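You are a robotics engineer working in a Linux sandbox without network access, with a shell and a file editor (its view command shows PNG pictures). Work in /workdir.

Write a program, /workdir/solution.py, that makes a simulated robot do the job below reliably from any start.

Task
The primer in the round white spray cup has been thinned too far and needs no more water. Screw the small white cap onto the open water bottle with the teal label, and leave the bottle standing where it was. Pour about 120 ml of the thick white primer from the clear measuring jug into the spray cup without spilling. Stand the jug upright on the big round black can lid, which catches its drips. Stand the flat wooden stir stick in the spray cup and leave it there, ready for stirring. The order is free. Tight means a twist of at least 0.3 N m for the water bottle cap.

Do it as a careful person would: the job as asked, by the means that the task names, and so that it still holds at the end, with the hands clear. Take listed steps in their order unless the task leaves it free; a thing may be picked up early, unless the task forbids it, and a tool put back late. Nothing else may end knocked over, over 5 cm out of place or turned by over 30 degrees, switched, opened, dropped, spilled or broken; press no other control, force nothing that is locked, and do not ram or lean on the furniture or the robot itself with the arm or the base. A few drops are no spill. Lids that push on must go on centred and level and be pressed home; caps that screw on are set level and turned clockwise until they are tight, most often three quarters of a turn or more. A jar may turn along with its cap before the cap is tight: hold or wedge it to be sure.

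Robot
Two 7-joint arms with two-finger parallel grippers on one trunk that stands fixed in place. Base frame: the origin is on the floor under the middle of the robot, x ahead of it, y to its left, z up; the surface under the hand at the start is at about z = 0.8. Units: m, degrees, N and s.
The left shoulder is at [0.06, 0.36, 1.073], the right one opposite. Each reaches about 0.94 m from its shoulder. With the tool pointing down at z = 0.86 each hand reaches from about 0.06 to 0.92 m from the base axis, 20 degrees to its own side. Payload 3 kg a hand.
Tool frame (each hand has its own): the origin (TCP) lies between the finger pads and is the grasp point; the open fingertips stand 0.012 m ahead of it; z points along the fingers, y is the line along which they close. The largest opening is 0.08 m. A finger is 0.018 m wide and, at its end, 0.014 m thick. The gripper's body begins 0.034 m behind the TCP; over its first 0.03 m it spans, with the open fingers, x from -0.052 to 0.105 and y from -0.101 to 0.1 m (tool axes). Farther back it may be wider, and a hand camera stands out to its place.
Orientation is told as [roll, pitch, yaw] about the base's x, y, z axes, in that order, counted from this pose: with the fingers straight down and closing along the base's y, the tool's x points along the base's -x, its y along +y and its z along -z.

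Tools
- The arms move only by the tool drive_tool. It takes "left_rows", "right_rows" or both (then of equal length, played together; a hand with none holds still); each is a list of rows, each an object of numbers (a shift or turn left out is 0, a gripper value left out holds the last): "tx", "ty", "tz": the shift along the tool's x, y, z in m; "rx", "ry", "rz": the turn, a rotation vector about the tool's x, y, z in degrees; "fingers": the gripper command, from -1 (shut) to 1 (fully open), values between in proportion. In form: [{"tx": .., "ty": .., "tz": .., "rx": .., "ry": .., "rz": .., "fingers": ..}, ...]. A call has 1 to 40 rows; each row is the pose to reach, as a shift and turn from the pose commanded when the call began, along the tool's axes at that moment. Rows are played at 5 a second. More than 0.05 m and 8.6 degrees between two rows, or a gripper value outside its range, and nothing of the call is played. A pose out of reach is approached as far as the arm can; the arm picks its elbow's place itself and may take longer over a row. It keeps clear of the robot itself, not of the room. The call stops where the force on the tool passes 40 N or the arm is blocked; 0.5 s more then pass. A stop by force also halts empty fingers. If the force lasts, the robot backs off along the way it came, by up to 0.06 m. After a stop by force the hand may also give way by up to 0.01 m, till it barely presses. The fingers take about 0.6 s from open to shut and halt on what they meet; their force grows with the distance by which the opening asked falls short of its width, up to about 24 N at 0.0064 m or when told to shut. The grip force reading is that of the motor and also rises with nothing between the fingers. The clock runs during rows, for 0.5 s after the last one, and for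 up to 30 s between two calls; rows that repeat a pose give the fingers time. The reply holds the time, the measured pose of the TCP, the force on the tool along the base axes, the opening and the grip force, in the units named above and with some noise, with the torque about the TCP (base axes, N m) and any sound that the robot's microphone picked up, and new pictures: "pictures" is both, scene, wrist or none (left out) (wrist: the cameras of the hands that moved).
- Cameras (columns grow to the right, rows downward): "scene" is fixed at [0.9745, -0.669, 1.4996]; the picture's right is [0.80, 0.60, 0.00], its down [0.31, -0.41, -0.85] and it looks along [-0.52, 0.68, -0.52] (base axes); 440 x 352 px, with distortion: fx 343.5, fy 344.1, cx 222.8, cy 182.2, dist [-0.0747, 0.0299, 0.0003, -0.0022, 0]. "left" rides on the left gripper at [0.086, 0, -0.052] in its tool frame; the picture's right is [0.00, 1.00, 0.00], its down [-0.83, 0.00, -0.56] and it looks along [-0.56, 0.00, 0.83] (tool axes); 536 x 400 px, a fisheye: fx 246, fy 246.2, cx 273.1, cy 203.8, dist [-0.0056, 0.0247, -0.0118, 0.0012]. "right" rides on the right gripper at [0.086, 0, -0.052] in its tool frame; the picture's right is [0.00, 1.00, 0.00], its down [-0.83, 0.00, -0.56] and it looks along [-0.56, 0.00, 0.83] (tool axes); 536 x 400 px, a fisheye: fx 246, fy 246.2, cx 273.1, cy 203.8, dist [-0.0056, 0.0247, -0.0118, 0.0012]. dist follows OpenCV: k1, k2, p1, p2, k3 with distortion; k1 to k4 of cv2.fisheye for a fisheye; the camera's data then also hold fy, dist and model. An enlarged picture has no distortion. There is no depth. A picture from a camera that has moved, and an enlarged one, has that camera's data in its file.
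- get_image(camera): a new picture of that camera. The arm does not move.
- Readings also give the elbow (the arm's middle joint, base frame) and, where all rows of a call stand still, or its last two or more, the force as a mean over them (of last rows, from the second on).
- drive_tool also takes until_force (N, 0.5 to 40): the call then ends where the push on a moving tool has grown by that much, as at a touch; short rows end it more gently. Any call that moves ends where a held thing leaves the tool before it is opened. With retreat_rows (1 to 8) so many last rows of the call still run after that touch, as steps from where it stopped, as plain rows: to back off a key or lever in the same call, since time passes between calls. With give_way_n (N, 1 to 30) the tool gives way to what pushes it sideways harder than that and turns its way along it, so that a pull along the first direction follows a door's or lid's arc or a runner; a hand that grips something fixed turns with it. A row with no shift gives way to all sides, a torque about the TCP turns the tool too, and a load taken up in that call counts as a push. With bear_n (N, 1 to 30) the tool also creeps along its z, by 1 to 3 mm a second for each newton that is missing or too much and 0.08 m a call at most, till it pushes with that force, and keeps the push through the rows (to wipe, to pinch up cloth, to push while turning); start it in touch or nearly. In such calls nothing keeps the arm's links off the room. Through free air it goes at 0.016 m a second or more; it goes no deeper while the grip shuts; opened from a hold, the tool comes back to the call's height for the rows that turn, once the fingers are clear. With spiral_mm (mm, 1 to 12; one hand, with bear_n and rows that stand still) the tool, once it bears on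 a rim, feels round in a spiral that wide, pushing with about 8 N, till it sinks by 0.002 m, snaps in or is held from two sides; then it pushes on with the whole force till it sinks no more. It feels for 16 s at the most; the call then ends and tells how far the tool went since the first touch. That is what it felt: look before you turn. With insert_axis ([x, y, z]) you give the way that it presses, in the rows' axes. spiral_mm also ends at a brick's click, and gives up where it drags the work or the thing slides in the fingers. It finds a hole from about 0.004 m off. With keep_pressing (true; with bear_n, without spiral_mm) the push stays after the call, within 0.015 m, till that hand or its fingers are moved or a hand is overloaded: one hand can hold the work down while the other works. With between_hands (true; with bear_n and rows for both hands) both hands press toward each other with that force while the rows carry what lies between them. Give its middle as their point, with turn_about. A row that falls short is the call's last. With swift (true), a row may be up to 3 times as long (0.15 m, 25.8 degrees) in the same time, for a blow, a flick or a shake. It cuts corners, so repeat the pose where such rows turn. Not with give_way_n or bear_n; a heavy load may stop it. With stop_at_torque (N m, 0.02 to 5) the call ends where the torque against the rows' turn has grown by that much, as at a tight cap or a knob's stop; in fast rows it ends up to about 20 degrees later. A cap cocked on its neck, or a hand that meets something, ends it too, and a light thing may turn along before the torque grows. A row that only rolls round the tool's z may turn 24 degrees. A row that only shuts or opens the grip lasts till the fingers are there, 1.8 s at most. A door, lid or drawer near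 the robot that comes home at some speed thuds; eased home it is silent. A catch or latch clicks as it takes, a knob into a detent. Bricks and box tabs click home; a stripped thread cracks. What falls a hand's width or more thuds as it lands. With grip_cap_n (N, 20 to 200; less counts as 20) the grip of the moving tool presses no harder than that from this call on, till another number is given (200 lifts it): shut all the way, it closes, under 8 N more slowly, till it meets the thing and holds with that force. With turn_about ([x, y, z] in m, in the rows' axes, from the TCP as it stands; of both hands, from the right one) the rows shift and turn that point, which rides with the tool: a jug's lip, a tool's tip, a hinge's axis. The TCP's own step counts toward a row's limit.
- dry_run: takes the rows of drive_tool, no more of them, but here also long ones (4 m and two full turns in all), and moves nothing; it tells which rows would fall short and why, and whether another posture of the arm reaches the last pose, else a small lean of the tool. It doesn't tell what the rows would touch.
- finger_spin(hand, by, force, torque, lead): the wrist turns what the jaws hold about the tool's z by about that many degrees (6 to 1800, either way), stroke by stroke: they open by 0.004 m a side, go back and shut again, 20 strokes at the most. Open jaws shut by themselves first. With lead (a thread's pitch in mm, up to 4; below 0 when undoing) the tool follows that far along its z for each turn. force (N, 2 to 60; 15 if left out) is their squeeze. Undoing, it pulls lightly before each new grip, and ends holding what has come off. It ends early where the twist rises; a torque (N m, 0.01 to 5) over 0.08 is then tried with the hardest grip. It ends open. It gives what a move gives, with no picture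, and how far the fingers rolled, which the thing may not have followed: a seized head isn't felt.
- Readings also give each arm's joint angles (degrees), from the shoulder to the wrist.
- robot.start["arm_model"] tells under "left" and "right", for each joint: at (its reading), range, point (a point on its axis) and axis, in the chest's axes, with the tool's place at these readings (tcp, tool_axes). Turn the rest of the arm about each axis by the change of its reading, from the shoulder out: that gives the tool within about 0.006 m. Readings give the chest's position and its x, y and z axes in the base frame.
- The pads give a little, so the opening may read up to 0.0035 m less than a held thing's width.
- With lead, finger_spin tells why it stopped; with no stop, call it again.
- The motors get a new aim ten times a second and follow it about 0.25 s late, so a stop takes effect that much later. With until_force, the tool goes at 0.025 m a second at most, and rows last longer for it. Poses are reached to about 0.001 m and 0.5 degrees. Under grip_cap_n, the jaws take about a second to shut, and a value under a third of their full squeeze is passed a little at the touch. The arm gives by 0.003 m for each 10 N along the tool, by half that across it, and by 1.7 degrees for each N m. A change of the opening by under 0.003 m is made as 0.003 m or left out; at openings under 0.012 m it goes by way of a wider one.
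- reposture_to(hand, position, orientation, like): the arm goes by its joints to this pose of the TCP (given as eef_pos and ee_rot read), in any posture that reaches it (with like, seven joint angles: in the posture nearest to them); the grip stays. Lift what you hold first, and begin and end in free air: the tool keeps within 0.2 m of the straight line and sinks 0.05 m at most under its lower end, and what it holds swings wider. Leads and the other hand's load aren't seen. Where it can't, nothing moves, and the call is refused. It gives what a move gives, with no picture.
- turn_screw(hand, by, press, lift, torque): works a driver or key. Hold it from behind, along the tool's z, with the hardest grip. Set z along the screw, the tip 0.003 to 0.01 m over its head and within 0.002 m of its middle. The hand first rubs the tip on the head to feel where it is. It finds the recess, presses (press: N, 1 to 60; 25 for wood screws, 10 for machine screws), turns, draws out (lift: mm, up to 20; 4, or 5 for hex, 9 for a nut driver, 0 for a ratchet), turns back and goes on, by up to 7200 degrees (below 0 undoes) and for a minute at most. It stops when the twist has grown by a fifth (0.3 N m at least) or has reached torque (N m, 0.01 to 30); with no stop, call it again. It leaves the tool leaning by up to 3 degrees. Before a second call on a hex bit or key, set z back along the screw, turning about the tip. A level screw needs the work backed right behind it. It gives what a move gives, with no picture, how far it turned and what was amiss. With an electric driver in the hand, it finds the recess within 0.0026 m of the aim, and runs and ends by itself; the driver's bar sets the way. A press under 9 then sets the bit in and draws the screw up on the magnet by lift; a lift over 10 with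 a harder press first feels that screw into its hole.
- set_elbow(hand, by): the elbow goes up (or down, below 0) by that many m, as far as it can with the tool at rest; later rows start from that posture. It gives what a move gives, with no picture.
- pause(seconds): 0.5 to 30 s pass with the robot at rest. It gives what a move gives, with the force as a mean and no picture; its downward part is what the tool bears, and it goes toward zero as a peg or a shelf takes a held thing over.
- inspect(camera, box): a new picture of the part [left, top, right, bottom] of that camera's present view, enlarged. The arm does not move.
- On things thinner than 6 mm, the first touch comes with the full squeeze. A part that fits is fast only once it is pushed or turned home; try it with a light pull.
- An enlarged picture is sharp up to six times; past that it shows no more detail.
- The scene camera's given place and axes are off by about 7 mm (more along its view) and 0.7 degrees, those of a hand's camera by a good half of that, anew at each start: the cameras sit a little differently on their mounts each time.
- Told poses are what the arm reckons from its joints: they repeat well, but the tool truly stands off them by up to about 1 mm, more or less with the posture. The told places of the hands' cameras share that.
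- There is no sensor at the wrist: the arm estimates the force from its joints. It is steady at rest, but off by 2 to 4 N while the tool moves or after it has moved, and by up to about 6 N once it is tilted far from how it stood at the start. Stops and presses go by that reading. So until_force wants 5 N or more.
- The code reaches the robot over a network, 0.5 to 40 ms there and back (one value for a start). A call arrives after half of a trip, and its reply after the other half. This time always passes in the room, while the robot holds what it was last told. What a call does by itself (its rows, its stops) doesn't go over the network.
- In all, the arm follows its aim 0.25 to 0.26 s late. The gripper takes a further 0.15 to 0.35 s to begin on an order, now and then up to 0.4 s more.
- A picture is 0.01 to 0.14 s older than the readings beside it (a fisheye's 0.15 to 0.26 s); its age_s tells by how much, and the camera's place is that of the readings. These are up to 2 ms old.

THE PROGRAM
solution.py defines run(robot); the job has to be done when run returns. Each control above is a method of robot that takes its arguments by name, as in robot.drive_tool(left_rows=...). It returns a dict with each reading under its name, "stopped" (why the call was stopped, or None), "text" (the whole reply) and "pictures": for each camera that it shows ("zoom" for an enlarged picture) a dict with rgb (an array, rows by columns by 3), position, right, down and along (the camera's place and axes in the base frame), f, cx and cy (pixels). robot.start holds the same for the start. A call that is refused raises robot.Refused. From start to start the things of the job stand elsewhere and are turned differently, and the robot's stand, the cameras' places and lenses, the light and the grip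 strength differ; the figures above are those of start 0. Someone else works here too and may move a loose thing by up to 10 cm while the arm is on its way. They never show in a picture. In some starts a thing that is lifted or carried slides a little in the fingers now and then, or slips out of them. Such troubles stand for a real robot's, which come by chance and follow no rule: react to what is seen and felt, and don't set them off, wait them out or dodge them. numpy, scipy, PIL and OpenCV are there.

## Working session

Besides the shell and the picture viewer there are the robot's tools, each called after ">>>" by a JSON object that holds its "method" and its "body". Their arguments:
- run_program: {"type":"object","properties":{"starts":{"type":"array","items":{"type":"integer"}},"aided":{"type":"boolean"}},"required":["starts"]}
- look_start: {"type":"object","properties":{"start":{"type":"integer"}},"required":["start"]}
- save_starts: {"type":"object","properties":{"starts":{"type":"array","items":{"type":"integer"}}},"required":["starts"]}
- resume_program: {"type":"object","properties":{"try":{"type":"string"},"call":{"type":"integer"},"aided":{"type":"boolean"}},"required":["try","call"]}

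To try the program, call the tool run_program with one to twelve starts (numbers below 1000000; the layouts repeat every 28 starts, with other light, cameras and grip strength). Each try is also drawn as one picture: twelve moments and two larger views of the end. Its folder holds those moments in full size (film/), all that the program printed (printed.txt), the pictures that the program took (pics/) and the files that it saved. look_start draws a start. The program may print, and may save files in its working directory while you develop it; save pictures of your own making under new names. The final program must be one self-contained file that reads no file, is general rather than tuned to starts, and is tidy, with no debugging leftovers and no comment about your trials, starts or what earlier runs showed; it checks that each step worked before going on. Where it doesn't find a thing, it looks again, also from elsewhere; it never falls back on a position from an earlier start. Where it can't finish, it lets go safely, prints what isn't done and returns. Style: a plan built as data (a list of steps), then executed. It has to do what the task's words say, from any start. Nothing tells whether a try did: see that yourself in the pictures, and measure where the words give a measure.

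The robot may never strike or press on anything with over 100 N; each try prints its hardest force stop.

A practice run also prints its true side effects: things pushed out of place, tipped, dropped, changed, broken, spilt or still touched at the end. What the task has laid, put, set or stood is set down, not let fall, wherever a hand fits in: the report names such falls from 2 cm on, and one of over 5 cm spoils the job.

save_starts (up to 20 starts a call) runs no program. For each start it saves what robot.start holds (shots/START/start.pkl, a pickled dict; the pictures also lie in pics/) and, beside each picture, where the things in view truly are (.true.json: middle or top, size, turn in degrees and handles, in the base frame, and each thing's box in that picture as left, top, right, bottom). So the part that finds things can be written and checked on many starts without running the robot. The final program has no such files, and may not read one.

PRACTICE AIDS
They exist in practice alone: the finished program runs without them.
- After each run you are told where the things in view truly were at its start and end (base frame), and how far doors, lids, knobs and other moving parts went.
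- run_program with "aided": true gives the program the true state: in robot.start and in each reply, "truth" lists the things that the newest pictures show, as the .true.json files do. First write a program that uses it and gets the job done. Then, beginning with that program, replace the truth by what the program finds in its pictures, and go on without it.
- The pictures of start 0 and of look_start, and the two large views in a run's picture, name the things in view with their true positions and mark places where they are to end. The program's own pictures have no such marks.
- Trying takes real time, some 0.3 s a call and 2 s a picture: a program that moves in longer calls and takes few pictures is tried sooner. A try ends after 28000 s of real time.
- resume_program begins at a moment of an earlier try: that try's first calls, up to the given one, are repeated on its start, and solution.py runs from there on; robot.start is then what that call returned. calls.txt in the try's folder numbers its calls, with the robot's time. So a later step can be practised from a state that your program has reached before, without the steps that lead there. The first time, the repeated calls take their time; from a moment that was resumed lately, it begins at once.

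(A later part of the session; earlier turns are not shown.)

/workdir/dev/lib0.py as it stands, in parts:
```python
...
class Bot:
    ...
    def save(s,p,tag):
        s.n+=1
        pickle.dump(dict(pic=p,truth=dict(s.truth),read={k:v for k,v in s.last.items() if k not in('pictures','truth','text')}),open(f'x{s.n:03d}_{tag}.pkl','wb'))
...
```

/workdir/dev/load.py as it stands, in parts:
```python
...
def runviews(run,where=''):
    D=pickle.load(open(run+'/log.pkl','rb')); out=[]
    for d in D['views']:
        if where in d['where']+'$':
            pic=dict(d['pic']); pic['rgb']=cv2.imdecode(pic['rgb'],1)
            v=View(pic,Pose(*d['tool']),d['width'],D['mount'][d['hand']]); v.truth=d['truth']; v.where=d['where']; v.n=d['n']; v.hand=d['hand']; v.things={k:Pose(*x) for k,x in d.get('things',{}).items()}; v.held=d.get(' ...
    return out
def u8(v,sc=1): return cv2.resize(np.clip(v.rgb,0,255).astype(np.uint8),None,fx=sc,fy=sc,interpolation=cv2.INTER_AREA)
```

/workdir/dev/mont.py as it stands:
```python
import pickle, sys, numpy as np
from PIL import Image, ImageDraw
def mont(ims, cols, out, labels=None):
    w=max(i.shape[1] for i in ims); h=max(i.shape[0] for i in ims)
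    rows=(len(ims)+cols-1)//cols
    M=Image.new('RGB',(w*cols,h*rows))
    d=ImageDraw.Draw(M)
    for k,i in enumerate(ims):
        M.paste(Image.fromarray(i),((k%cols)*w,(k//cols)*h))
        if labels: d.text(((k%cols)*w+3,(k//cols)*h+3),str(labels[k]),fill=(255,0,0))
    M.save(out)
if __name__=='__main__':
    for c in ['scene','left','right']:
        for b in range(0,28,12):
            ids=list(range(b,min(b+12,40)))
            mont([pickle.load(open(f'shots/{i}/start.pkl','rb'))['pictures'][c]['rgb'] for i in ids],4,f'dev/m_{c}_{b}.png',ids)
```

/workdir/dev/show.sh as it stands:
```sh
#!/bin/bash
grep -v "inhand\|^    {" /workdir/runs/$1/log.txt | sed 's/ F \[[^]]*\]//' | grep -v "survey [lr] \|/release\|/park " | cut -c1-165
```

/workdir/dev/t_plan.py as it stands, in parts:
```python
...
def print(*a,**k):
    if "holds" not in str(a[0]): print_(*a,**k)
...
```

```bash
cd /workdir && dev/show.sh 029_start170 | sed -n '60,150p' | cut -c1-200; cat dev/hooks.py
```

```text
81 186s take_cap/grasp_cap/take r [ 0.3713 -0.2498  0.8139] w 0.0457 q [-43   5  61 166  15  13  63]  
82 188s take_cap/grasp_cap/take r [ 0.3713 -0.2497  0.8139] w 0.029 q [-43   5  61 166  15  13  63]  
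83 190s take_cap/grasp_cap/take r [ 0.371  -0.2493  0.8438] w 0.029 q [-44 -10  69 165  44  26  44]  
85 193s take_cap/shift_cap/put_down r [ 0.4124 -0.4046  0.8334] w 0.029 q [-64   2  55 161  12  23  41]  
86 197s take_cap/shift_cap/put_down/lower r [ 0.4132 -0.404   0.8149] w 0.029 q [-61   8  49 160  -1  19  49]  
94 209s take_cap/grasp_cap/examine_cap/hover r [ 0.4787 -0.4042  1.0436] w 0.054 q [-46 -12  39 131   5  76 -11]  
  ~ fit_round examine_cap cap 0.91
  = examine_cap cap [ 0.414 -0.403] 
  ~ plan cap right lean 0
98 215s take_cap/grasp_cap r [ 0.4141 -0.4046  0.8429] w 0.046 q [-56  -2  50 164   5  18 -11]  
  ~ refit confirm cap 0.87 0.8
100 217s take_cap/grasp_cap/take r [ 0.4142 -0.4037  0.8173] w 0.046 q [-55   6  43 163 -19  14   7]  
101 219s take_cap/grasp_cap/take r [ 0.4136 -0.4034  0.8133] w 0.046 q [-53   7  40 163 -24  12  10]  
102 220s take_cap/grasp_cap/take r [ 0.4137 -0.4034  0.8133] w 0.0293 q [-53   7  40 163 -23  12  10]  
103 222s take_cap/grasp_cap/take r [ 0.414  -0.4037  0.8438] w 0.0293 q [-56  -3  51 164   6  17 -11]  
107 233s hold_bottle l [ 0.4081 -0.1119  0.9046] w 0.08 q [ 146  -86 -101  137   30   -7 -124]  
109 235s hold_bottle/examine_neck/hover r [ 0.4515 -0.3399  1.134 ] w 0.007 q [-30 -27  28 131  11  83  -8] STOP stopped in row 7 (right hand): the held thing left t
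PRINT screw the cap onto the water bottle: the right hand ended 0.184 m and 8 degrees off its goal: stopped in row 7 (right hand): the held thing left the tool; the 
110 238s clear_hands r [ 0.4405 -0.5399  1.2405] w 0.0 q [-34 -25   7 119   3  85 -48]  HEARD thud
  ~ evidence cup ok jug ok lid ok bottle ok stick ok cap ok can ok
  = survey cup [ 0.86  -0.127] jug [0.38 0.28] lid [0.379 0.283] bottle [ 0.396 -0.177] stick [ 0.27  -0.202] cap [0.78  0.542] can [1.005 0.214] 
129 283s examine_bottle/examine_neck/hover r [ 0.4593 -0.1762  1.0481] w 0.08 q [-42 -15  61 127  18  79   9]  
  ~ fit_round examine_neck fitted cap 0.39
  ~ fit_neck examine_neck 1.00
  = examine_neck bottle [ 0.396 -0.177] 
  = examine_bottle 
PRINT screw the cap onto the water bottle: no hand finds a way to look down on its work
  ~ evidence cup ok jug ok lid ok bottle ok stick ok cap ok can ok
  = survey cup [ 0.86  -0.127] jug [0.38 0.28] lid [0.379 0.283] bottle [ 0.396 -0.177] stick [ 0.269 -0.201] cap [0.78  0.542] can [1.005 0.214] 
144 320s examine_bottle/examine_neck/hover r [ 0.4602 -0.1761  1.0476] w 0.08 q [-13  -8  34 128  11  77  16]  
  ~ fit_round examine_neck fitted cap 0.40
  ~ fit_neck examine_neck 0.99
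  = examine_neck bottle [ 0.396 -0.177] 
  = examine_bottle 
PRINT screw the cap onto the water bottle: no hand finds a way to look down on its work
  ~ evidence cup ok jug ok lid ok bottle ok stick ok cap ok can ok
  = survey cup [ 0.86  -0.127] jug [0.38 0.28] lid [0.379 0.283] bottle [ 0.396 -0.177] stick [ 0.27  -0.202] cap [0.78  0.542] can [1.005 0.214] 
159 356s examine_bottle/examine_neck/hover r [ 0.4621 -0.1769  1.0482] w 0.08 q [-36 -12  55 127  15  78  12]  
  ~ fit_round examine_neck fitted cap 0.40
  ~ fit_neck examine_neck 0.99
  = examine_neck bottle [ 0.396 -0.177] 
  = examine_bottle 
PRINT screw the cap onto the water bottle: no hand finds a way to look down on its work
  ~ evidence cup ok jug ok lid ok bottle ok stick ok cap ok can ok
  = survey cup [ 0.86  -0.127] jug [0.38 0.28] lid [0.379 0.283] bottle [ 0.396 -0.177] stick [ 0.27  -0.203] cap [0.78  0.542] can [1.005 0.214] 
173 390s examine_bottle/examine_neck/hover r [ 0.4599 -0.176   1.0486] w 0.08 q [-49 -18  66 127  21  80   6]  
  ~ fit_round examine_neck fitted cap 0.13
  ~ fit_neck examine_neck 1.00
  = examine_neck bottle [ 0.396 -0.176] 
  = examine_bottle 
PRINT screw the cap onto the water bottle: no hand finds a way to look down on its work
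  ~ evidence cup ok jug ok lid ok bottle ok stick ok cap ok can ok
  = survey cup [ 0.86  -0.127] jug [0.38 0.28] lid [0.379 0.283] bottle [ 0.396 -0.176] stick [ 0.27  -0.202] cap [0.78  0.542] can [1.005 0.214] 
189 428s examine_bottle/examine_neck/hover r [ 0.4597 -0.1763  1.048 ] w 0.08 q [-11  -8  32 128  11  77  16]  
  ~ fit_round examine_neck fitted cap 0.39
  ~ fit_neck examine_neck 1.00
  = examine_neck bottle [ 0.396 -0.176] 
  = examine_bottle 
192 430s examine_stick/hover r [ 0.3208 -0.0485  1.0536] w 0.08 q [ -3 -14  42 131  26  84  28]  
  ~ fit_stick examine_stick 0.95
  = examine_stick stick [ 0.271 -0.201] 
194 434s plan/examine_cup r [ 0.7513 -0.1607  1.0995] w 0.08 q [ -5  36  32  68 -18  81   9]  
  ~ fit_cup examine_cup 0.83
  = examine_cup cup [ 0.854 -0.122] 
197 441s plan/watch_cup/watch r [ 0.3404 -0.5399  1.2403] w 0.08 q [-17 -53 -28 144  25  74 -81]  
  ~ plan right along 0.285 yaw -0 way 32 side 1
200 448s take_stick r [0.2704 0.0837 0.8427] w 0.044 q [-53 -30 122 136  46  36 -57]  
  ~ refit confirm stick 0.96 1.8
202 450s take_stick/take r [0.2713 0.084  0.8172] w 0.044 q [-57 -33 127 135  50  35 -60]  
203 451s take_stick/take r [0.2712 0.084  0.8131] w 0.044 q [-58 -34 128 135  51  34 -61]  
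204 453s take_stick/take r [0.2712 0.084  0.8131] w 0.0268 q [-58 -34 128 135  51  34 -61]  
205 454s take_stick/take r [0.2713 0.0839 0.8426] w 0.0268 q [-53 -30 122 136  46  36 -58]  
206 462s stand_stick r [ 0.8448 -0.1289  1.2315] w 0.0268 q [  -9   30   33   78  137   15 -154]  
207 465s stand_stick/watch l [0.3402 0.5397 1.2397] w 0.08 q [  4 -57 -41 138  11  79 -77]  
  ~ refit confirm cup 0.66 6.7
  ~ fit_held_stick stand_stick [ 2.3  0.1 -1.1] [ 0. -0. -0.] 0.89
210 471s stand_stick r [ 0.8445 -0.1274  1.1081] w 0.0268 q [ -10   35   31   87  147   28 -167]  
211 474s stand_stick r [ 0.8765 -0.1079  1.1047] w 0.0268 q [  -5   42   29   74  144   24 -166]  
212 477s stand_stick/lower r [ 0.8771 -0.1077  1.0906] w 0.0268 q [  -4   43   28   75  146   25 -168] STOP stopped in row 13 (right hand): the force on the tool cha
221 497s examine_stick/watch_cup/watch r [ 0.3399 -0.5405  1.2397] w 0.0798 q [ -6 -58 -35 145  16  70 -73]  
  ~ spot_stood_stick examine_stick 0.91
  = examine_stick 
PRINT done: pour about 120 ml of primer into the spray cup
PRINT done: stand the jug on the can lid
PRINT NOT DONE: screw the cap onto the water bottle
PRINT done: stand the stir stick in the spray cup


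# ---- dev hooks: log calls, truth and pictures
import pickle as _pk, sys as _sys, time as _time
np.set_printoptions(precision=4, suppress=True, linewidth=200)
_NM={'cup':'spray cup','jug':'measuring jug','cap':'water bottle cap','lid':'primer can lid','bottle':'water bottle','can':'primer can','stick':'stir stick'}
_T={}; _LOG=[]; _VIEWS=[]; _TXT=[]; _OBJ={}
def _tpose(n):
    t=_T.get(_NM.get(n))
    if t is None: return None
    c=at(t['centre'],0.8)
    if n=='jug': return Pose(c-0.0145*heading(t['yaw']),turn(Z,t['yaw']+180))
    if n=='stick': return Pose(c+0.1525*heading(t['yaw']),turn(Z,t['yaw']+180))
    return Pose(c)
def _stack():
    f=_sys._getframe(2); out=[]
    while f is not None:
        if isinstance(f.f_locals.get('self'),(Bench,Primer,Cap,Stick)) and len(f.f_code.co_name)>1 and not f.f_code.co_name.startswith(('_','<')): out.append(f.f_code.co_name)
        f=f.f_back
    return '/'.join(out[::-1])
def say(*a): _TXT.append(' '.join(str(x) for x in a))
_print=print
def print(*a): _print(*a); say('PRINT',*a)
_call=Rig.call
def _logged(self,name,**a):
    t0=_time.time(); r=_call(self,name,**a); dt=_time.time()-t0; where=_stack(); s=self.state; n=len(_LOG)+1
    held={x.name:h for h,x in _OBJ['bench'].held.items()} if hasattr(_OBJ.get('bench'),'held') else {}; notes=[]
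    for t in r.get('truth') or []:
        k=[k for k,v in _NM.items() if v==t['name']]; old=_T.get(t['name'])
        if k and old and k[0] not in held and (np.linalg.norm(np.subtract(old['centre'],t['centre']))>0.004 or abs(wrap(old['yaw']-t['yaw']))>8):
            notes.append('  MOVED %s %s y%s -> %s y%s t%s'%(k[0],old['centre'],old['yaw'],t['centre'],t['yaw'],t['tilt']))
        if k and k[0] in held and k[0]!='bottle' and name=='drive_tool':
            notes.append('  inhand %s %s t%s'%(k[0],np.round(1000*(self.tool(held[k[0]]).inverse()@np.array(t['centre']))).astype(int),t['tilt']))
        _T[t['name']]=dict(t)
    _LOG.append(dict(name=name,where=where,args={k:(v if 'rows' not in k else len(v)) for k,v in a.items()},truth={k:dict(v) for k,v in _T.items()},fresh=[t['name'] for t in r.get('truth') or []],
        read={k:v for k,v in r.items() if k not in('pictures','truth')}))
    hs=[h for h in SIDES if h+'_rows' in a or a.get('hand')==h]
    if name=='dry_run':
        if any('fall short' in k for k in r): say(n,where,'DRY FAIL',r['text'][:160].replace('\n',' '))
    elif hs:
        h=hs[0]; say(n,'%.0fs'%s['clock'],where,h[0],np.array(s[h+'_eef_pos']),'w',s[h+'_width'],'F',s[h+'_ft_force'],'q',np.round(s[h+'_joint angles']).astype(int),('STOP '+r['stopped'][:110]) if r['stopped'] else '',('HEARD %s'%r['heard']) if r.get('heard') else '')
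        if name=='finger_spin': say('   ',{k:v for k,v in r.items() if not k.startswith(('left_','right_','chest','text','truth','pictures'))},r['left_grasp_force'])
    for x in notes: say(x)
    return r
Rig.call=_logged
_view=Rig.view
def _kept(self,hand,picture):
    v=_view(self,hand,picture)
    _VIEWS.append(dict(n=len(_LOG),where=_stack(),hand=hand,pic={k:(cv2.imencode('.png',x)[1] if k=='rgb' else x) for k,x in picture.items()},tool=(v.tool.p,v.tool.R),width=v.opening,truth={k:dict(t) for k,t in _T.items()},
        things={k:(p.p,p.R) for k,p in _OBJ['bench'].things.items()},held={h:(x.name,x.grasp.p,x.grasp.R) for h,x in _OBJ['bench'].held.items()}))
    return v
Rig.view=_kept
def _report(cls,name):
    f=getattr(cls,name)
    def g(self,*a,**k):
        r=f(self,*a,**k); o=[]
        for n,p in _OBJ['bench'].things.items():
            t=_tpose(n)
            if name=='survey' or (n in name and name!='examine_bottle') or (n,name)==('bottle','examine_neck'):
                o.append(('%s %+.1f,%+.1f'%(n,*(1000*(p.p-t.p)[:2]))+(' %+.1fdeg'%wrap(yaw_of(p)-yaw_of(t)) if n in('jug','stick') else '')) if t else '%s %s'%(n,p.p[:2].round(3)))
        say('  =',name,*o,('full %.0f left %.0f poured %.0f'%(self.full,self.left,self.full-self.left) if 'jug' in name else '')); return r
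    setattr(cls,name,g)
for _c in (Bench,Primer,Cap,Stick):
    for _n in [n for n in vars(_c) if n.startswith(('examine','survey'))]: _report(_c,_n)
_init=Bench.__init__
def _keep(self,robot):
    _OBJ['bench']=self; _init(self,robot)
    for t in robot.start.get('truth') or []: _T[t['name']]=dict(t)
Bench.__init__=_keep
_run=run
def run(robot):
    t0=_time.time()
    try: _run(robot)
    except Exception:
        import traceback; print(traceback.format_exc()[-900:])
    finally:
        open('log.txt','w').write('\n'.join(_TXT)+'\n')
        _pk.dump(dict(log=_LOG,views=_VIEWS,mount=_OBJ['bench'].rig.mount),open('log.pkl','wb'))
        _print('calls',len(_LOG),'clock',_OBJ['bench'].rig.state['clock'],'real %.0f'%(_time.time()-t0))

def _wrapfit(name,fmt):
    f=globals()[name]
    def g(*a,**k):
        r=f(*a,**k)
        if _sys._getframe(1).f_locals.get('self') is not None: say('  ~',name,_sys._getframe(1).f_code.co_name,fmt(a,r))
        return r
    globals()[name]=g
_wrapfit('refit',lambda a,r:'%s %.2f %.1f'%(a[1],r[1],1000*apart(r[0].p,a[2].p)))
_wrapfit('fit_neck',lambda a,r:'%.2f'%r[1])
_wrapfit('fit_held_cap',lambda a,r:'%s %.2f proud %.1f'%(np.round(r[0]*1000,1),r[1],1000*(a[0][0].tool.p[2]-r[0][2]-SEATED)))
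_wrapfit('fit_held_stick',lambda a,r:'%s %s %.2f'%(np.round(1000*(r[0].inverse()@PINCH-a[1].inverse()@PINCH),1),np.round(a[1].turn_to(r[0]),1),r[1]))
_wrapfit('spot_stood_stick',lambda a,r:'%.2f'%r)
_wrapfit('fit_cup',lambda a,r:'%.2f'%r[1])
_wrapfit('fit_stick',lambda a,r:'%.2f'%r[1])
_wrapfit('fit_round',lambda a,r:'%s %.2f'%(a[1],r[1]))
_wrapfit('fit_primer',lambda a,r:'%.2f'%r[2])
_wrapfit('fit_spout',lambda a,r:'%.2f'%r[1])
_search=Bench.search
def _s(self,name,last):
    r=_search(self,name,last); _OBJ.setdefault("ev",[]).append("%s %s"%(name,"ok" if r else "NONE"))
    if name=='can': say('  ~ evidence',*_OBJ.pop('ev'))
    return r
Bench.search=_s
_choose=Bench.choose
def _c(self,options,way_of,what,then=()):
    o=_choose(self,options,way_of,what,then)
    if "the cap" in what: say("  ~ plan cap",o[0],"lean",o[2])
    if 'stand the stick' in what: say('  ~ plan',o[0],'along %.3f yaw %.0f way %.0f side %d'%(o[1].p[0],azimuth(-o[1].R[:,0]),o[2],o[3]))
    return o
Bench.choose=_c
```

```bash
cd /workdir && cat parts/30_find.py
```

```text
# ----------------------------------------------------------------------------- finding things

# Round things as (radius, height) along their outside, from the foot up.
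PROFILES = {
    "cup": [(0.0677 - 4.8 * (h - 0.038) ** 2, h) for h in np.linspace(0.002, 0.104, 18)] + [(0.0388, 0.118)],
    "bottle": [(0.027, 0.0), (0.0305, 0.008), (0.031, 0.075), (0.031, 0.125), (0.0295, 0.14), (0.0255, 0.158),
               (0.0165, 0.184), (0.015, 0.202)],
    "jug": [(0.048, 0.003), (0.0512, 0.048)],        # the primer in it, which is all that stands out
    "used jug": [(0.048, 0.003), (0.0502, 0.031)],
    "can": [(0.083, 0.0), (0.084, 0.188)],
    "lid": [(0.084, 0.0), (0.084, 0.007)],
    "cap": [(0.015, 0.0), (0.015, 0.01)],
    "fitted cap": [(0.0153, 0.0), (0.0153, 0.01)],
}
CUP_MOUTH, CUP_FLOOR, CUP_TOP = 0.0322, BENCH + 0.007, BENCH + 0.121
BOTTLE_TOP, CAP_HEIGHT = BENCH + 0.199, 0.01
STICK_LENGTH = 0.305
RIM_REST = 0.029                                 # from the cup's axis to a stick that leans flat on its rim
# Half the stick's width along its length, from the painted paddle's tip to the grip's end.
STICK_WIDTHS = [(0.0, 0.014), (0.212, 0.014), (0.232, 0.0108), (0.252, 0.0108), (0.272, 0.014), (0.305, 0.014)]
JUG_TOP, SPOUT_TIP = 0.145, 0.072
WORK_AREA = ((0.12, 1.02), (-0.62, 0.6))


def silhouette(eye, feet, profile, count):
    """The outlines, seen from `eye`, of a round thing that stands at each of `feet`."""
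    r, z = np.transpose(profile)
    feet = np.asarray(feet, float)[..., None, :]
    sight = feet + z.mean() * Z - eye
    distance = np.linalg.norm(sight, axis=-1, keepdims=True)
    sight = sight / distance
    across = unit(np.cross(sight, Z) + 1e-9 * X)
    a = np.radians((np.arange(count) + 0.5) * 360 / count)[:, None]
    around = across * np.cos(a) + np.cross(sight, across) * np.sin(a)
    spread = 0.0
    for _ in range(3):
        normal = around - spread * sight
        level = np.hypot(normal[..., :1], normal[..., 1:2]) + 1e-9
        reach = level * r + normal[..., 2:] * (z - z.mean())
        spread = reach.max(-1, keepdims=True) / distance
    best = reach.argmax(-1)[..., None]
    return feet + normal / level * r[best] * (X + Y) + z[best] * Z


def circle(centre, radius, count=72):
    return np.asarray(centre, float)[..., None, :] + radius * heading(np.arange(count) * 360 / count)


def edge_steps(view, outline, reach, parts=1, closed=True):
    """Log colours just inside and just outside an outline, and the visible length (px) of each piece."""
    pixels = view.project(outline)
    edge = np.roll(pixels, -1, -2) - pixels
    sense = np.sign((pixels[..., 0] * edge[..., 1] - pixels[..., 1] * edge[..., 0]).sum(-1))
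    if not closed:
        pixels, edge = pixels[..., :-1, :], edge[..., :-1, :]
    length = np.linalg.norm(edge, axis=-1) + 1e-9
    out = np.stack([edge[..., 1], -edge[..., 0]], -1) * (sense[..., None] / length)[..., None]
    shares = (np.arange(parts) + 0.5) / parts
    middle = np.concatenate([pixels + s * edge for s in shares], -2)
    out, length = np.concatenate([out] * parts, -2), np.concatenate([length] * parts, -1)
    tones = view.tones(reach)
    seen = view.read(view.clear, middle) > 0
    return view.read(tones, middle - reach * out), view.read(tones, middle + reach * out), length * seen, length


def teal(tone):
    return (tone[..., 1] + tone[..., 2]) / 2 - tone[..., 0]


def whiter(inside, outside):
    neutral = np.exp(-(np.ptp(inside, axis=-1) / 0.45) ** 2)
    return np.tanh((inside - outside)[..., 1:].mean(-1) / 0.25) * neutral


def paler(inside, outside):
    return np.tanh((inside - outside)[..., 1:].mean(-1) / 0.25)


def white_on_wood(inside, outside):
    warm = np.clip((outside[..., 0] - outside[..., 2]) / 0.15, 0, 1)
    return whiter(inside, outside) * (0.7 + 0.3 * warm)       # the cloth's folds have many white spots


def darker(inside, outside):
    return np.tanh((outside - inside).mean(-1) / 0.7)


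def bluer(inside, outside):
    return np.tanh((teal(inside) - teal(outside)) / 0.3)


def greener(inside, outside):
    return darker(inside, outside) * (0.5 + 0.5 * np.tanh((inside[..., 1] - inside[..., 0]) / 0.15))


CUES = {"cup": whiter, "jug": whiter, "used jug": whiter, "cap": white_on_wood, "fitted cap": whiter,
        "lid": darker, "bottle": bluer, "can": greener}


def evidence(views, outline_in, cue, reach, parts=1):
    """How well (-1 to 1) an outline stands out, over the views that show it."""
    total = weight = 0.0
    for view in views:
        inside, outside, seen, length = edge_steps(view, outline_in(view), reach, parts)
        size = np.minimum(length.sum(-1) / parts / 100, 1.5) / length.sum(-1)
        total = total + (cue(inside, outside) * seen).sum(-1) * size
        weight = weight + seen.sum(-1) * size
    return total / (weight + 0.12 * len(views) ** 0.5)


def climb(score, start, steps, tolerance=0.03):
    """The parameters near `start` at which the score peaks, and the score there."""
    start, steps = np.asarray(start, float), np.asarray(steps, float)
    simplex = np.vstack([np.zeros(len(start)), np.eye(len(start))])
    best = optimize.minimize(lambda v: -score(start + v * steps), simplex[0], method="Nelder-Mead",
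                             options={"initial_simplex": simplex, "xatol": tolerance, "fatol": 1e-3})
    return start + best.x * steps, -best.fun


def peaks(scores, places, count, spacing):
    """The best few places that lie at least `spacing` apart."""
    scores, places, found = scores.ravel().copy(), places.reshape(-1, 3), []
    for _ in range(count):
        found.append(places[scores.argmax()])
        scores[np.linalg.norm(places - found[-1], axis=1) < spacing] = -np.inf
    return found


def spot(views, name, area=WORK_AREA, taken=()):
    """The foot of a round thing within an area and its evidence; `taken` lists (place, radius) to leave out."""
    profile, cue = PROFILES[name], CUES[name]
    small, parts = name == "cap", 3 if name in ("bottle", "can") else 1
    step = 0.005 if small else 0.01
    scale = max(1.0, min(v.focal[0] for v in views) / 250)

    def score(feet, count, reach, parts):
        return evidence(views, lambda v: silhouette(v.pose.p, feet, profile, count), cue, reach * scale, parts)

    feet = grid(*area, step)
    scores = score(feet, 6 if small else 12, 2.5 if small else 3.5, 1)
    for place, radius in taken:
        scores[np.hypot(*np.moveaxis((feet - place)[..., :2], -1, 0)) < radius] = -1
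    tries = [climb(lambda xy: score(at(xy, BENCH), 36, 2.0, parts), foot[:2], [step / 2] * 2, 0.1)
             for foot in peaks(scores, feet, 4, 0.03)]
    xy, strength = max(tries, key=lambda t: t[1])
    return Pose(at(xy, BENCH)), strength


def snap(views, outline_in, start, slack, spans=(8, 4, 2, 2), sign=1):
    """Fit an outline to the nearest edges that are brighter inside (darker with sign -1, either with 0).

    `outline_in(view, parameters)` gives its points; `slack` is how far each parameter may be off.
    Returns the parameters and the share of the visible outline that lies on such an edge.
    """
    fit, slack = np.array(start, float), np.asarray(slack, float)
    share = 0.0
    for span in spans:
        offsets = np.arange(-span - 1, span + 1.01, 0.5)
        slopes, misses, weights = [], [], []
        for view in views:
            pixels = view.project(outline_in(view, fit))
            along = np.roll(pixels, -1, 0) - np.roll(pixels, 1, 0)
            sense = np.sign(np.sum(pixels[:, 0] * along[:, 1] - pixels[:, 1] * along[:, 0]))
            out = sense * unit(np.stack([along[:, 1], -along[:, 0]], -1) + 1e-9)
            probes = pixels[:, None] + offsets[:, None] * out[:, None]
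            tone = view.read(view.pale, probes)
            fall = sign * (tone[:, :-2] - tone[:, 2:]) / (tone.mean(1, keepdims=True) + 15)
            if not sign:
                tone = view.read(view.tones(2), probes)
                fall = np.linalg.norm(tone[:, :-2] - tone[:, 2:], axis=-1) / 1.7
            rank = np.arange(len(pixels))
            best = 1 + (fall * np.exp(-0.5 * (offsets[1:-1] / span) ** 2))[:, 1:-1].argmax(1)
            before, peak, after = (fall[rank, best + k] for k in (-1, 0, 1))
            bend = np.minimum(before + after - 2 * peak, -1e-6)
            miss = offsets[1:-1][best] + 0.5 * np.clip(0.5 * (before - after) / bend, -1, 1)
            seen = view.read(view.clear, probes).all(1)
            moved = [view.project(outline_in(view, fit + 0.01 * step)) - pixels for step in np.diag(slack)]
            slopes.append(100 * np.einsum("pnk,nk->np", np.array(moved), out)[seen])
            misses.append(miss[seen])
            weights.append(np.clip(peak[seen] / 0.04 - 0.3, 0, 1))
        slope, miss, weight = (np.concatenate(part) for part in (slopes, misses, weights))
        if len(miss) < 12:
            return fit, 0.0
        step = np.zeros(len(fit))
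        for width in np.geomspace(span, max(0.15 * span, 0.5), 8):
            trust = weight / (1 + ((miss - slope @ step) / width) ** 2) ** 2
            step = np.linalg.solve((slope.T * trust) @ slope + np.eye(len(fit)),
                                   slope.T @ (trust * miss) - (fit - start) / slack)
        fit += step * slack
        share = np.mean((np.abs(miss - slope @ step) < 1.0) & (weight > 0.4))
    return fit, share


def densify(corners, spacing):
    """Points at about this spacing along a closed polygon."""
    corners = np.asarray(corners, float)
    return np.concatenate([np.linspace(a, b, max(1, round(np.linalg.norm(b - a) / spacing)), endpoint=False)
                           for a, b in zip(corners, np.roll(corners, -1, 0))])


def lying(x, y, yaw, z=BENCH):
    return Pose((x, y, z), turn(Z, yaw))


def yaw_of(pose):
    return azimuth(pose.R[:, 0])


STICK_OUTLINE = densify([(x, -w, 0.003) for x, w in STICK_WIDTHS] + [(x, w, 0.003) for x, w in STICK_WIDTHS[::-1]], 0.004)


def spot_stick(views, area=WORK_AREA):
    """The stick on the bench (origin at the paddle's tip, x toward the grip) and its evidence."""
    step = 0.004
    points = grid(*[(low - 0.16, high + 0.16) for low, high in area], step)
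    layers = []
    for view in views:
        rgb, seen = view.sample(points)
        seen &= unit(points - view.pose.p)[..., 2] < -0.45
        layers.append((np.log(blur(rgb[..., 1:].mean(-1), 0.7) + 15), ndimage.binary_erosion(seen, iterations=2)))
    tries = []
    for yaw in range(0, 180, 5):
        along, across = heading(yaw)[:2], heading(yaw + 90)[:2] * 0.024 / step
        line = np.zeros((73, 73), np.float32)
        cv2.line(line, *(tuple(np.rint(36 + k * along[::-1]).astype(int)) for k in (-36, 36)), 1)
        total, count = 0.0, 0.5
        for tone, seen in layers:
            sides = [np.roll(tone, np.rint(k * across).astype(int), (0, 1)) for k in (-1, 1)]
            total, count = total + np.clip(tone - np.maximum(*sides), -0.1, 0.3) * seen, count + seen
        ridge = cv2.filter2D((total / count).astype(np.float32), -1, line / line.sum())[40:-40, 40:-40]
        tries.append((ridge.max(), yaw, points[40:-40, 40:-40].reshape(-1, 3)[ridge.argmax()]))
    tries.sort(key=lambda t: -t[0])
    others = [t for t in tries if abs(wrap(2 * (t[1] - tries[0][1]))) > 40]
    scale = max(1.0, min(v.focal[0] for v in views) / 250)
    centred = STICK_OUTLINE - STICK_LENGTH / 2 * X

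    def score(fit):
        return evidence(views, lambda v: lying(*fit) @ centred, paler, 2.0 * scale)

    starts = [(*(middle + shift * heading(yaw))[:2], yaw)
              for _, yaw, middle in (tries[0], others[0]) for shift in (-0.04, -0.015, 0, 0.015, 0.04)]
    fit, strength = max((climb(score, start, (0.004, 0.004, 2), 0.1) for start in starts), key=lambda t: t[1])
    ends = []
    for end in (1, -1):
        samples = [view.sample(lying(*fit) @ (end * np.linspace(0.03, 0.14, 12)[:, None] * X)) for view in views]
        ends.append(np.median(np.concatenate([woodiness(rgb)[seen] for rgb, seen in samples] + [[0]])))
    return lying(fit[0], fit[1], fit[2] + 180 * (ends[0] < ends[1])) @ Pose(-STICK_LENGTH / 2 * X), strength


def fit_stick(views, guess):
    fit, share = snap(views, lambda v, p: lying(*p) @ STICK_OUTLINE, (*guess.p[:2], yaw_of(guess)), (0.01, 0.01, 3))
    return lying(*fit), share


def fit_held_stick(view, guess):
    """The held stick in the tool's frame, near `guess`; it pivots easily about the line between the fingers."""
    def placed(p):
        pivot = 0.011 * Z
        return Pose(pivot + p[:3], turn(Y, p[3]) @ turn(Z, p[4])) @ Pose(-pivot) @ guess

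    tries = [snap([view], lambda v, p: v.tool @ placed(p) @ STICK_OUTLINE, (0, 0, 0, pitch, 0),
                  (0.004, 0.001, 0.001, 3, 1), (8, 4, 3, 2), 0) for pitch in (0, -3, 3, -7, 7, -12, 12)]
    fit, share = max(tries, key=lambda t: t[1])
    return placed(fit), share


def leaning_stick(cup, way, lean):
    """The stick standing on the cup's floor and leaning on its rim toward the azimuth `way`."""
    rim = Pose(at(cup.p, CUP_TOP) + RIM_REST * heading(way), turn(Z, way) @ turn(Y, lean - 90))
    return rim @ Pose((CUP_FLOOR - CUP_TOP) / math.cos(math.radians(lean)) * X)


def spot_stood_stick(before, after, cup):
    """The evidence that a stick rises out of the cup, at any lean, in the later of two views from one place."""
    exposure = np.median(after.tones(2), axis=(0, 1)) - np.median(before.tones(2), axis=(0, 1))

    def change(points):
        old, new = (view.read(view.tones(2), view.project(points)) for view in (before, after))
        seen = after.sample(points)[1] & before.sample(points)[1]
        return np.tanh(np.linalg.norm(new - old - exposure, axis=-1) / 0.25) * seen

    spine = np.linspace(0.17, STICK_LENGTH - 0.005, 20)[:, None] * X
    spines = np.array([leaning_stick(cup, way, lean) @ spine for way in range(0, 360, 3) for lean in range(44)])
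    aside = 0.03 * unit(np.cross(cup.p - after.pose.p, Z))
    return (change(spines) - np.maximum(change(spines + aside), change(spines - aside))).mean(-1).max()


def standing(name, base):
    """The outline of a round thing whose foot is at this height, for `snap` to shift."""
    return lambda view, place: silhouette(view.pose.p, at(place, base), PROFILES[name], 120)


def fit_round(view, name, guess):
    """The exact foot of a round thing near `guess`, and the evidence for it there."""
    base, cue, reach = guess.p[2], CUES[name], view.focal[0] / 125
    outline, feet = standing(name, base), grid(*around(guess.p, 0.016), 0.001, base).reshape(-1, 3)
    scores = evidence([view], lambda v: silhouette(v.pose.p, feet, PROFILES[name], 24), cue, reach)
    fit, _ = snap([view], outline, feet[scores.argmax(), :2], (0.01, 0.01), (12, 6, 3, 2, 2))
    return Pose(at(fit, base)), evidence([view], lambda v: outline(v, fit), cue, reach)


def ring_contrast(view, cap, first, second):
    """How much paler (as a log ratio) the cap's upper end is at the first radius than at the second."""
    tones = [view.read(view.pale, view.project(circle(cap.p + CAP_HEIGHT * Z, radius))) + 15 for radius in (first, second)]
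    return np.median(np.log(tones[0] / tones[1]))


def fit_cup(view, guess):
    """The cup's foot, by its outline and then by its mouth, and the evidence for it."""
    cup, strength = fit_round(view, "cup", guess)
    fit, _ = snap([view], lambda v, p: circle(at(p, CUP_TOP), CUP_MOUTH, 120), cup.p[:2], (0.002, 0.002), (8, 4, 3, 2), -1)
    return Pose(at(fit, BENCH)), strength


def bore(height):
    """The jug's inner radius at this height above its foot."""
    return 0.0482 + 0.066 * height


def fit_primer(view, guess):
    """The jug's foot and the primer's height in it, from a view straight down into the jug."""
    def surface(_, p):
        return circle((p[0], p[1], guess.p[2] + p[2]), bore(p[2]), 180)

    def best(starts, spans):
        return max((snap([view], surface, start, (0.02, 0.02, 0.05), spans) for start in starts), key=lambda t: t[1])

    rough, _ = best([(*guess.p[:2], level) for level in (0.025, 0.05, 0.075)], (24, 12, 6, 3, 2))
    inward = [(0, 0, 0)] + [at(0.001 * heading(way), -0.007) for way in range(0, 360, 60)]
    fit, share = best(rough + inward, (4, 3, 2, 2))       # streaks on the wall can make the surface seem wider
    return at(fit, guess.p[2]), fit[2], share


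SPOUT_EDGE = densify([(0.051, -0.0325, JUG_TOP), (0.06, -0.021, JUG_TOP), (0.068, -0.01, JUG_TOP), (SPOUT_TIP, 0, JUG_TOP),
                      (0.068, 0.01, JUG_TOP), (0.06, 0.021, JUG_TOP), (0.051, 0.0325, JUG_TOP)], 0.002)[:-32]
HANDLE_EDGE = densify([(-0.064, 0.0105, 0.134), (-0.09, 0.0105, 0.132), (-0.099, 0, 0.128), (-0.09, -0.0105, 0.132),
                       (-0.064, -0.0105, 0.134)], 0.002)[:-10]


def fit_spout(view, foot):
    """The azimuth of the jug's spout, by the faint edges of spout and handle, and by how much it beats others."""
    yaws = np.arange(0, 360, 1.0)
    frames = Rotation.from_euler("z", yaws[:, None], degrees=True).as_matrix()
    reach = max(1.0, view.focal[0] / 350)
    scores = 0.0
    for edge in (SPOUT_EDGE, HANDLE_EDGE):
        inside, outside, seen, _ = edge_steps(view, foot + np.einsum("aij,nj->ani", frames, edge), reach, closed=False)
        contrast = np.tanh(np.abs(inside - outside).mean(-1) / 0.07)
        scores = scores + (contrast * seen).sum(-1) / (seen.sum(-1) + 10)
    scores = ndimage.gaussian_filter1d(scores, 1.0, mode="wrap")
    best = yaws[scores.argmax()]
    return best, scores.max() - scores[np.abs(wrap(yaws - best)) > 25].max()


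def fit_neck(view, guess, squeeze=X):
    """The bottle's foot, by the dark ring of its open neck seen from above; a grip along `squeeze` makes it oval."""
    def ring(centre, radius, oval, count):
        spokes = circle((0, 0, 0), radius, count)
        return np.asarray(centre)[..., None, :] + spokes * (1 + oval / 2) - 1.5 * oval * np.outer(spokes @ squeeze, squeeze)

    centres = grid(*around(guess.p, 0.013), 0.0005, BOTTLE_TOP).reshape(-1, 3)
    tries = []
    for oval in (0, 0.04, 0.08, 0.12):
        inside, line, outside = (np.log(view.read(view.pale, view.project(ring(centres, r, oval, 24))) + 15)
                                 for r in (0.0104, 0.0121, 0.0138))
        dark = (np.tanh((inside - line) / 0.2) + np.tanh((outside - line) / 0.2)).mean(-1)
        tries.append((dark.max(), (*centres[dark.argmax(), :2], 0.0114, oval)))
    fit, share = snap([view], lambda v, p: ring(at(p, BOTTLE_TOP), p[2], p[3], 90), max(tries)[1],
                      (0.002, 0.002, 0.0004, 0.04), (8, 6, 4, 2))
    return Pose(at(fit, BENCH)), share


def fit_held_cap(views):
    """The middle of the held cap's outer end in the tool's frame, as seen by that hand's camera."""
    def outline(view, p):
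        cap = view.tool @ Pose(p, DOWN)
        return cap @ silhouette(cap.inverse() @ view.pose.p, (0, 0, 0), PROFILES["cap"], 120)

    tries = [snap(views, outline, (0, 0, depth), (0.003, 0.001, 0.003), (20, 10, 5, 3)) for depth in (0.010, 0.013, 0.016, 0.019)]
    return max(tries, key=lambda t: t[1])


def refit(view, name, guess):
    """Where a view shows a thing that is expected at `guess`, and how clearly."""
    if name == "jug":
        foot, _, share = fit_primer(view, guess)
        return Pose(foot), share
    if name == "lid":
        return spot([view], name, around(guess.p, 0.13))
    if name == "cup":                            # from the side, its shaded body may be darker than the cloth behind it
        place, share = snap([view], standing(name, BENCH), guess.p[:2], (0.01, 0.01), (6, 4, 2, 2), 0)
        return Pose(at(place, BENCH)), share
    return fit_stick([view], guess) if name == "stick" else fit_round(view, name, guess)
```

```bash
cd /workdir && cat > dev/x1.py <<'E'
from load import *
V=runviews('runs/029_start170','survey')
print([(v.n,v.hand) for v in V])
ims=[u8(v) for v in V[8:16]]
rows=[np.hstack(ims[i:i+2]) for i in range(0,8,2)]
Image.fromarray(np.vstack(rows)).save('dev/v.png')
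E
cd dev && cp x1.py /tmp/x1.py && cd .. && PYTHONPATH=dev python dev/x1.py; cat runs/029_start170/calls.txt | sed -n '105,113p' | cut -c1-200; ls runs/029_start170/film
```

```text
105 226.0 s reposture_to
106 226.6 s dry_run
107 232.9 s drive_tool
108 233.0 s dry_run
109 234.8 s drive_tool
110 237.7 s drive_tool
111 239.2 s drive_tool
112 240.8 s drive_tool
113 241.9 s drive_tool
00_0s.png
01_28s.png
02_61s.png
03_82s.png
04_121s.png
05_157s.png
06_197s.png
07_233s.png
08_292s.png
09_347s.png
10_434s.png
11_497s.pngTraceback (most recent call last):
  File "/workdir/dev/x1.py", line 1, in <module>
    from load import *
  File "/workdir/dev/load.py", line 3, in <module>
    for _f in sorted(glob.glob('/workdir/parts/*.py')): exec(compile(open(_f).read(),_f,'exec'))
                                                        ~~~~^^^^^^^^^^^^^^^^^^^^^^^^^^^^^^^^^^^^
  File "/workdir/parts/10_geometry.py", line 7, in <module>
    import cv2
ModuleNotFoundError: No module named 'cv2'
```

View /workdir/dev/v.png

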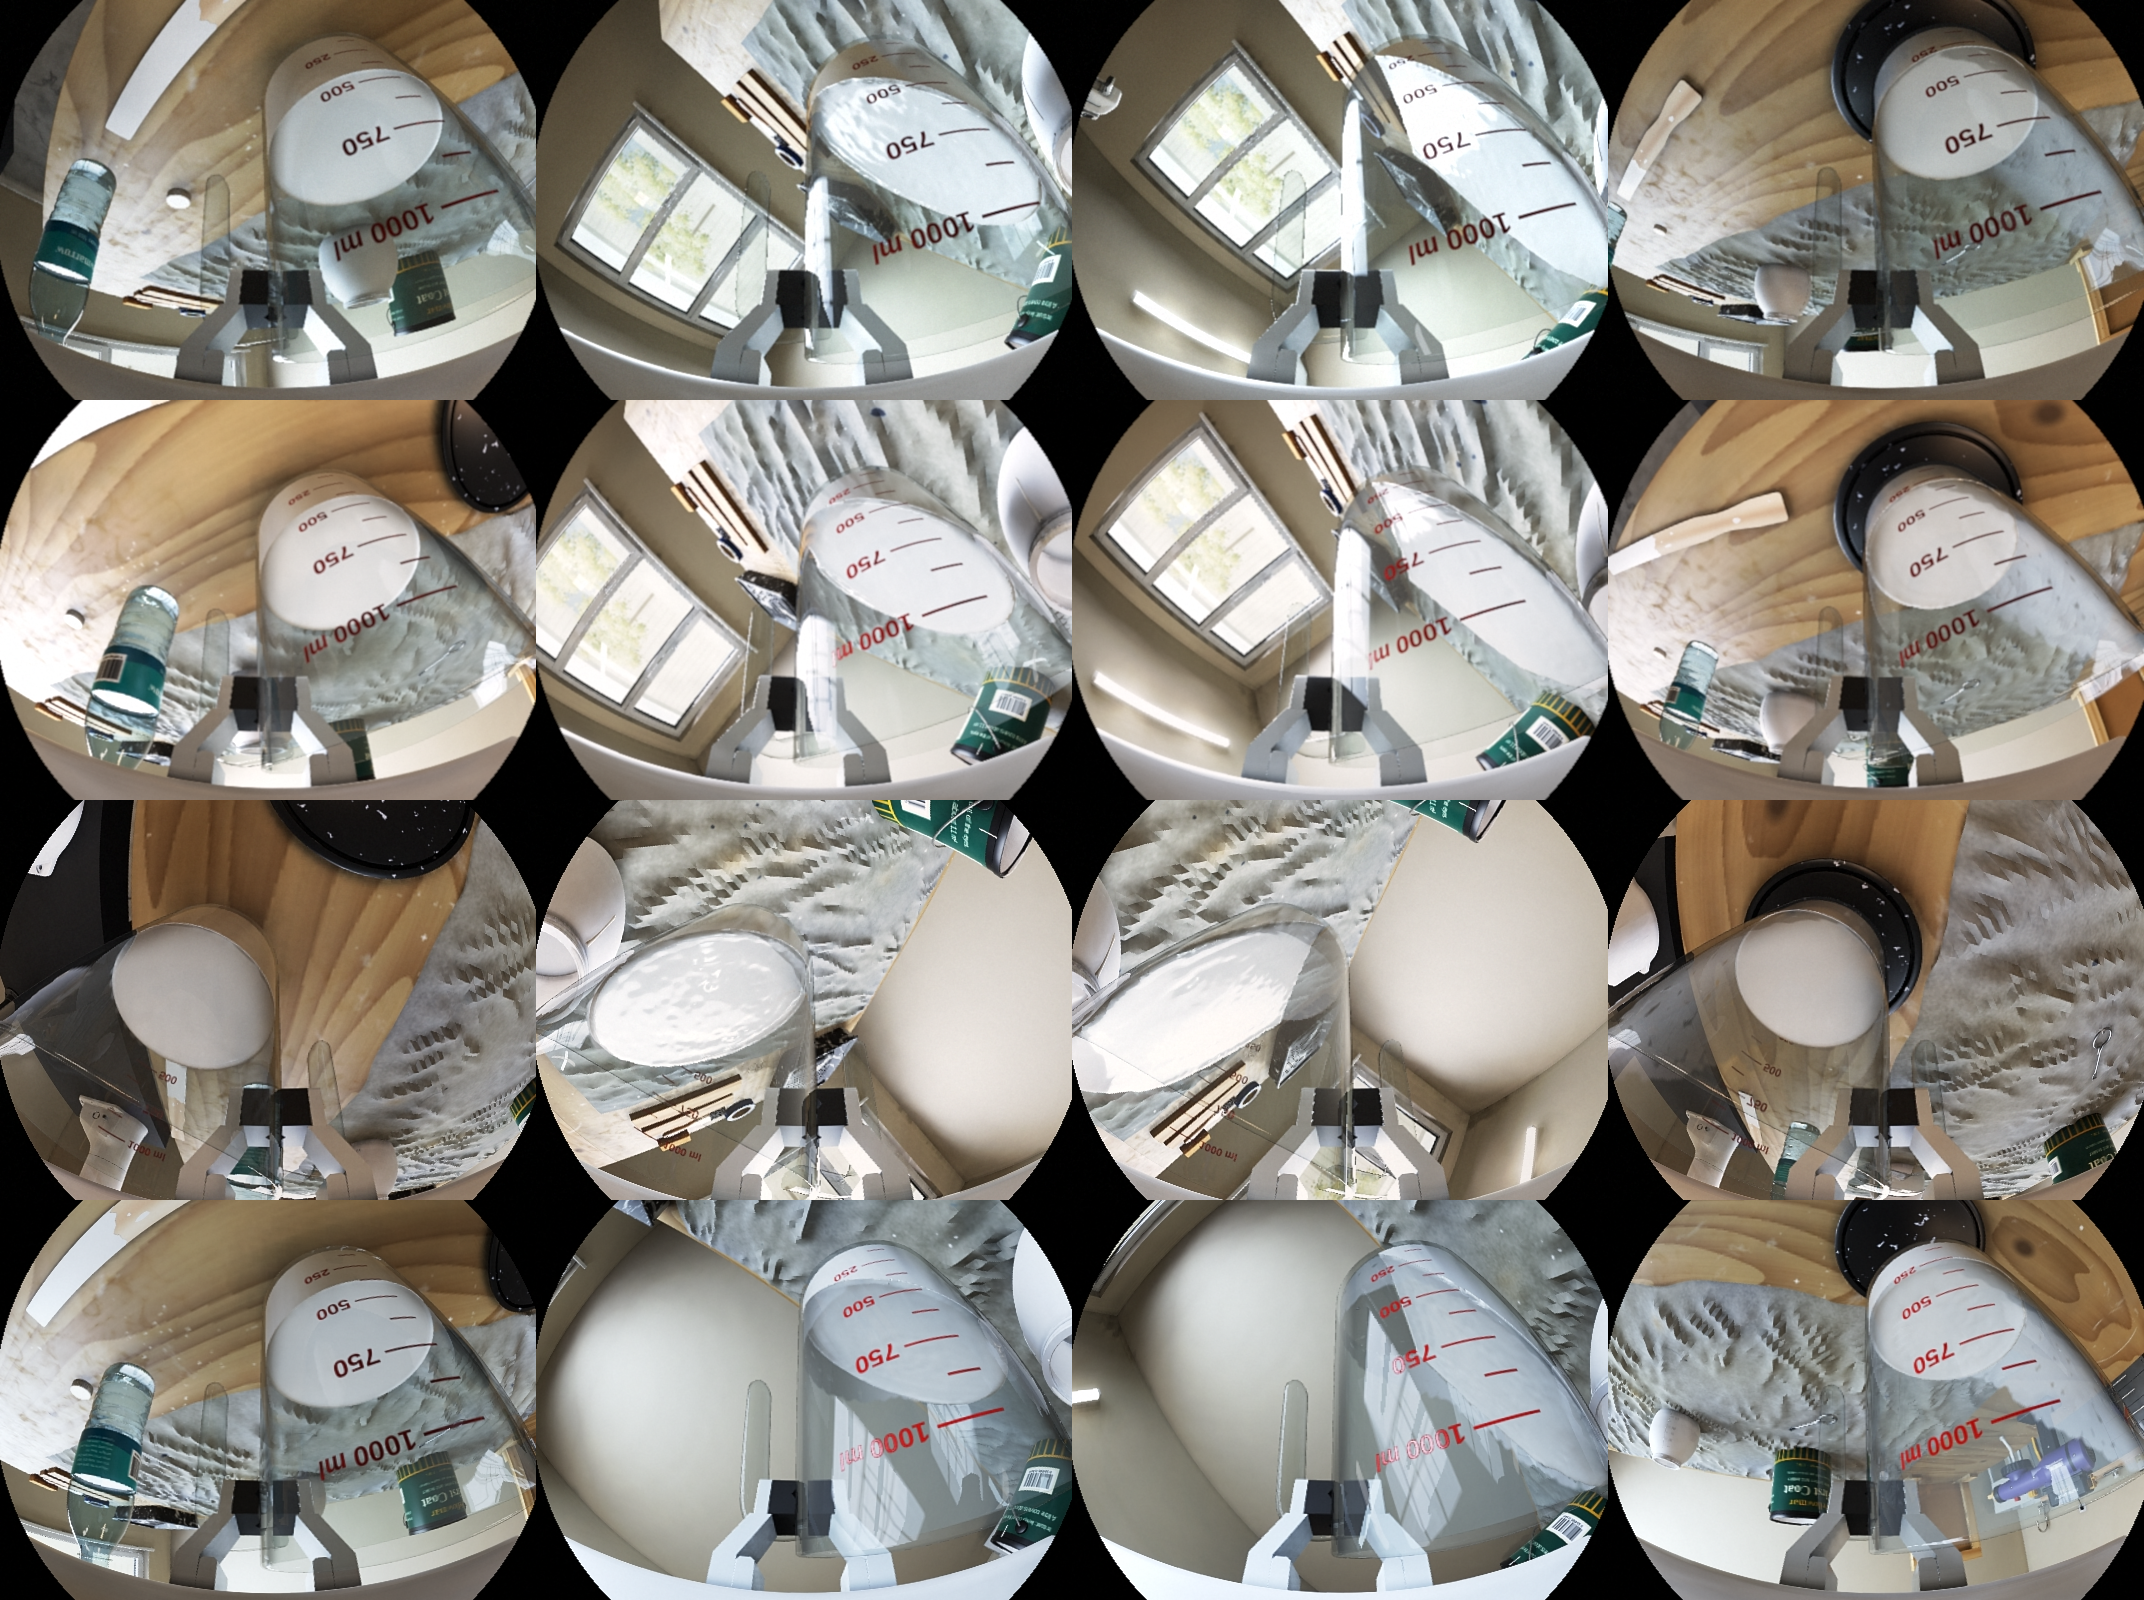

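```bash
cd /workdir && python dev/x1.py
```

```text
[(1, 'left'), (1, 'right'), (2, 'left'), (2, 'right'), (3, 'left'), (3, 'right'), (4, 'left'), (4, 'right'), (123, 'left'), (123, 'right'), (124, 'left'), (124, 'right'), (125, 'left'), (125, 'right'), (126, 'left'), (126, 'right'), (137, 'left'), (137, 'right'), (138, 'left'), (138, 'right'), (139, 'left'), (139, 'right'), (140, 'left'), (140, 'right'), (152, 'left'), (152, 'right'), (153, 'left'), (153, 'right'), (154, 'left'), (154, 'right'), (155, 'left'), (155, 'right'), (167, 'left'), (167, 'right'), (168, 'left'), (168, 'right'), (169, 'left'), (169, 'right'), (170, 'left'), (170, 'right'), (181, 'left'), (181, 'right'), (182, 'left'), (182, 'right'), (183, 'left'), (183, 'right'), (184, 'left'), (184, 'right')]
```

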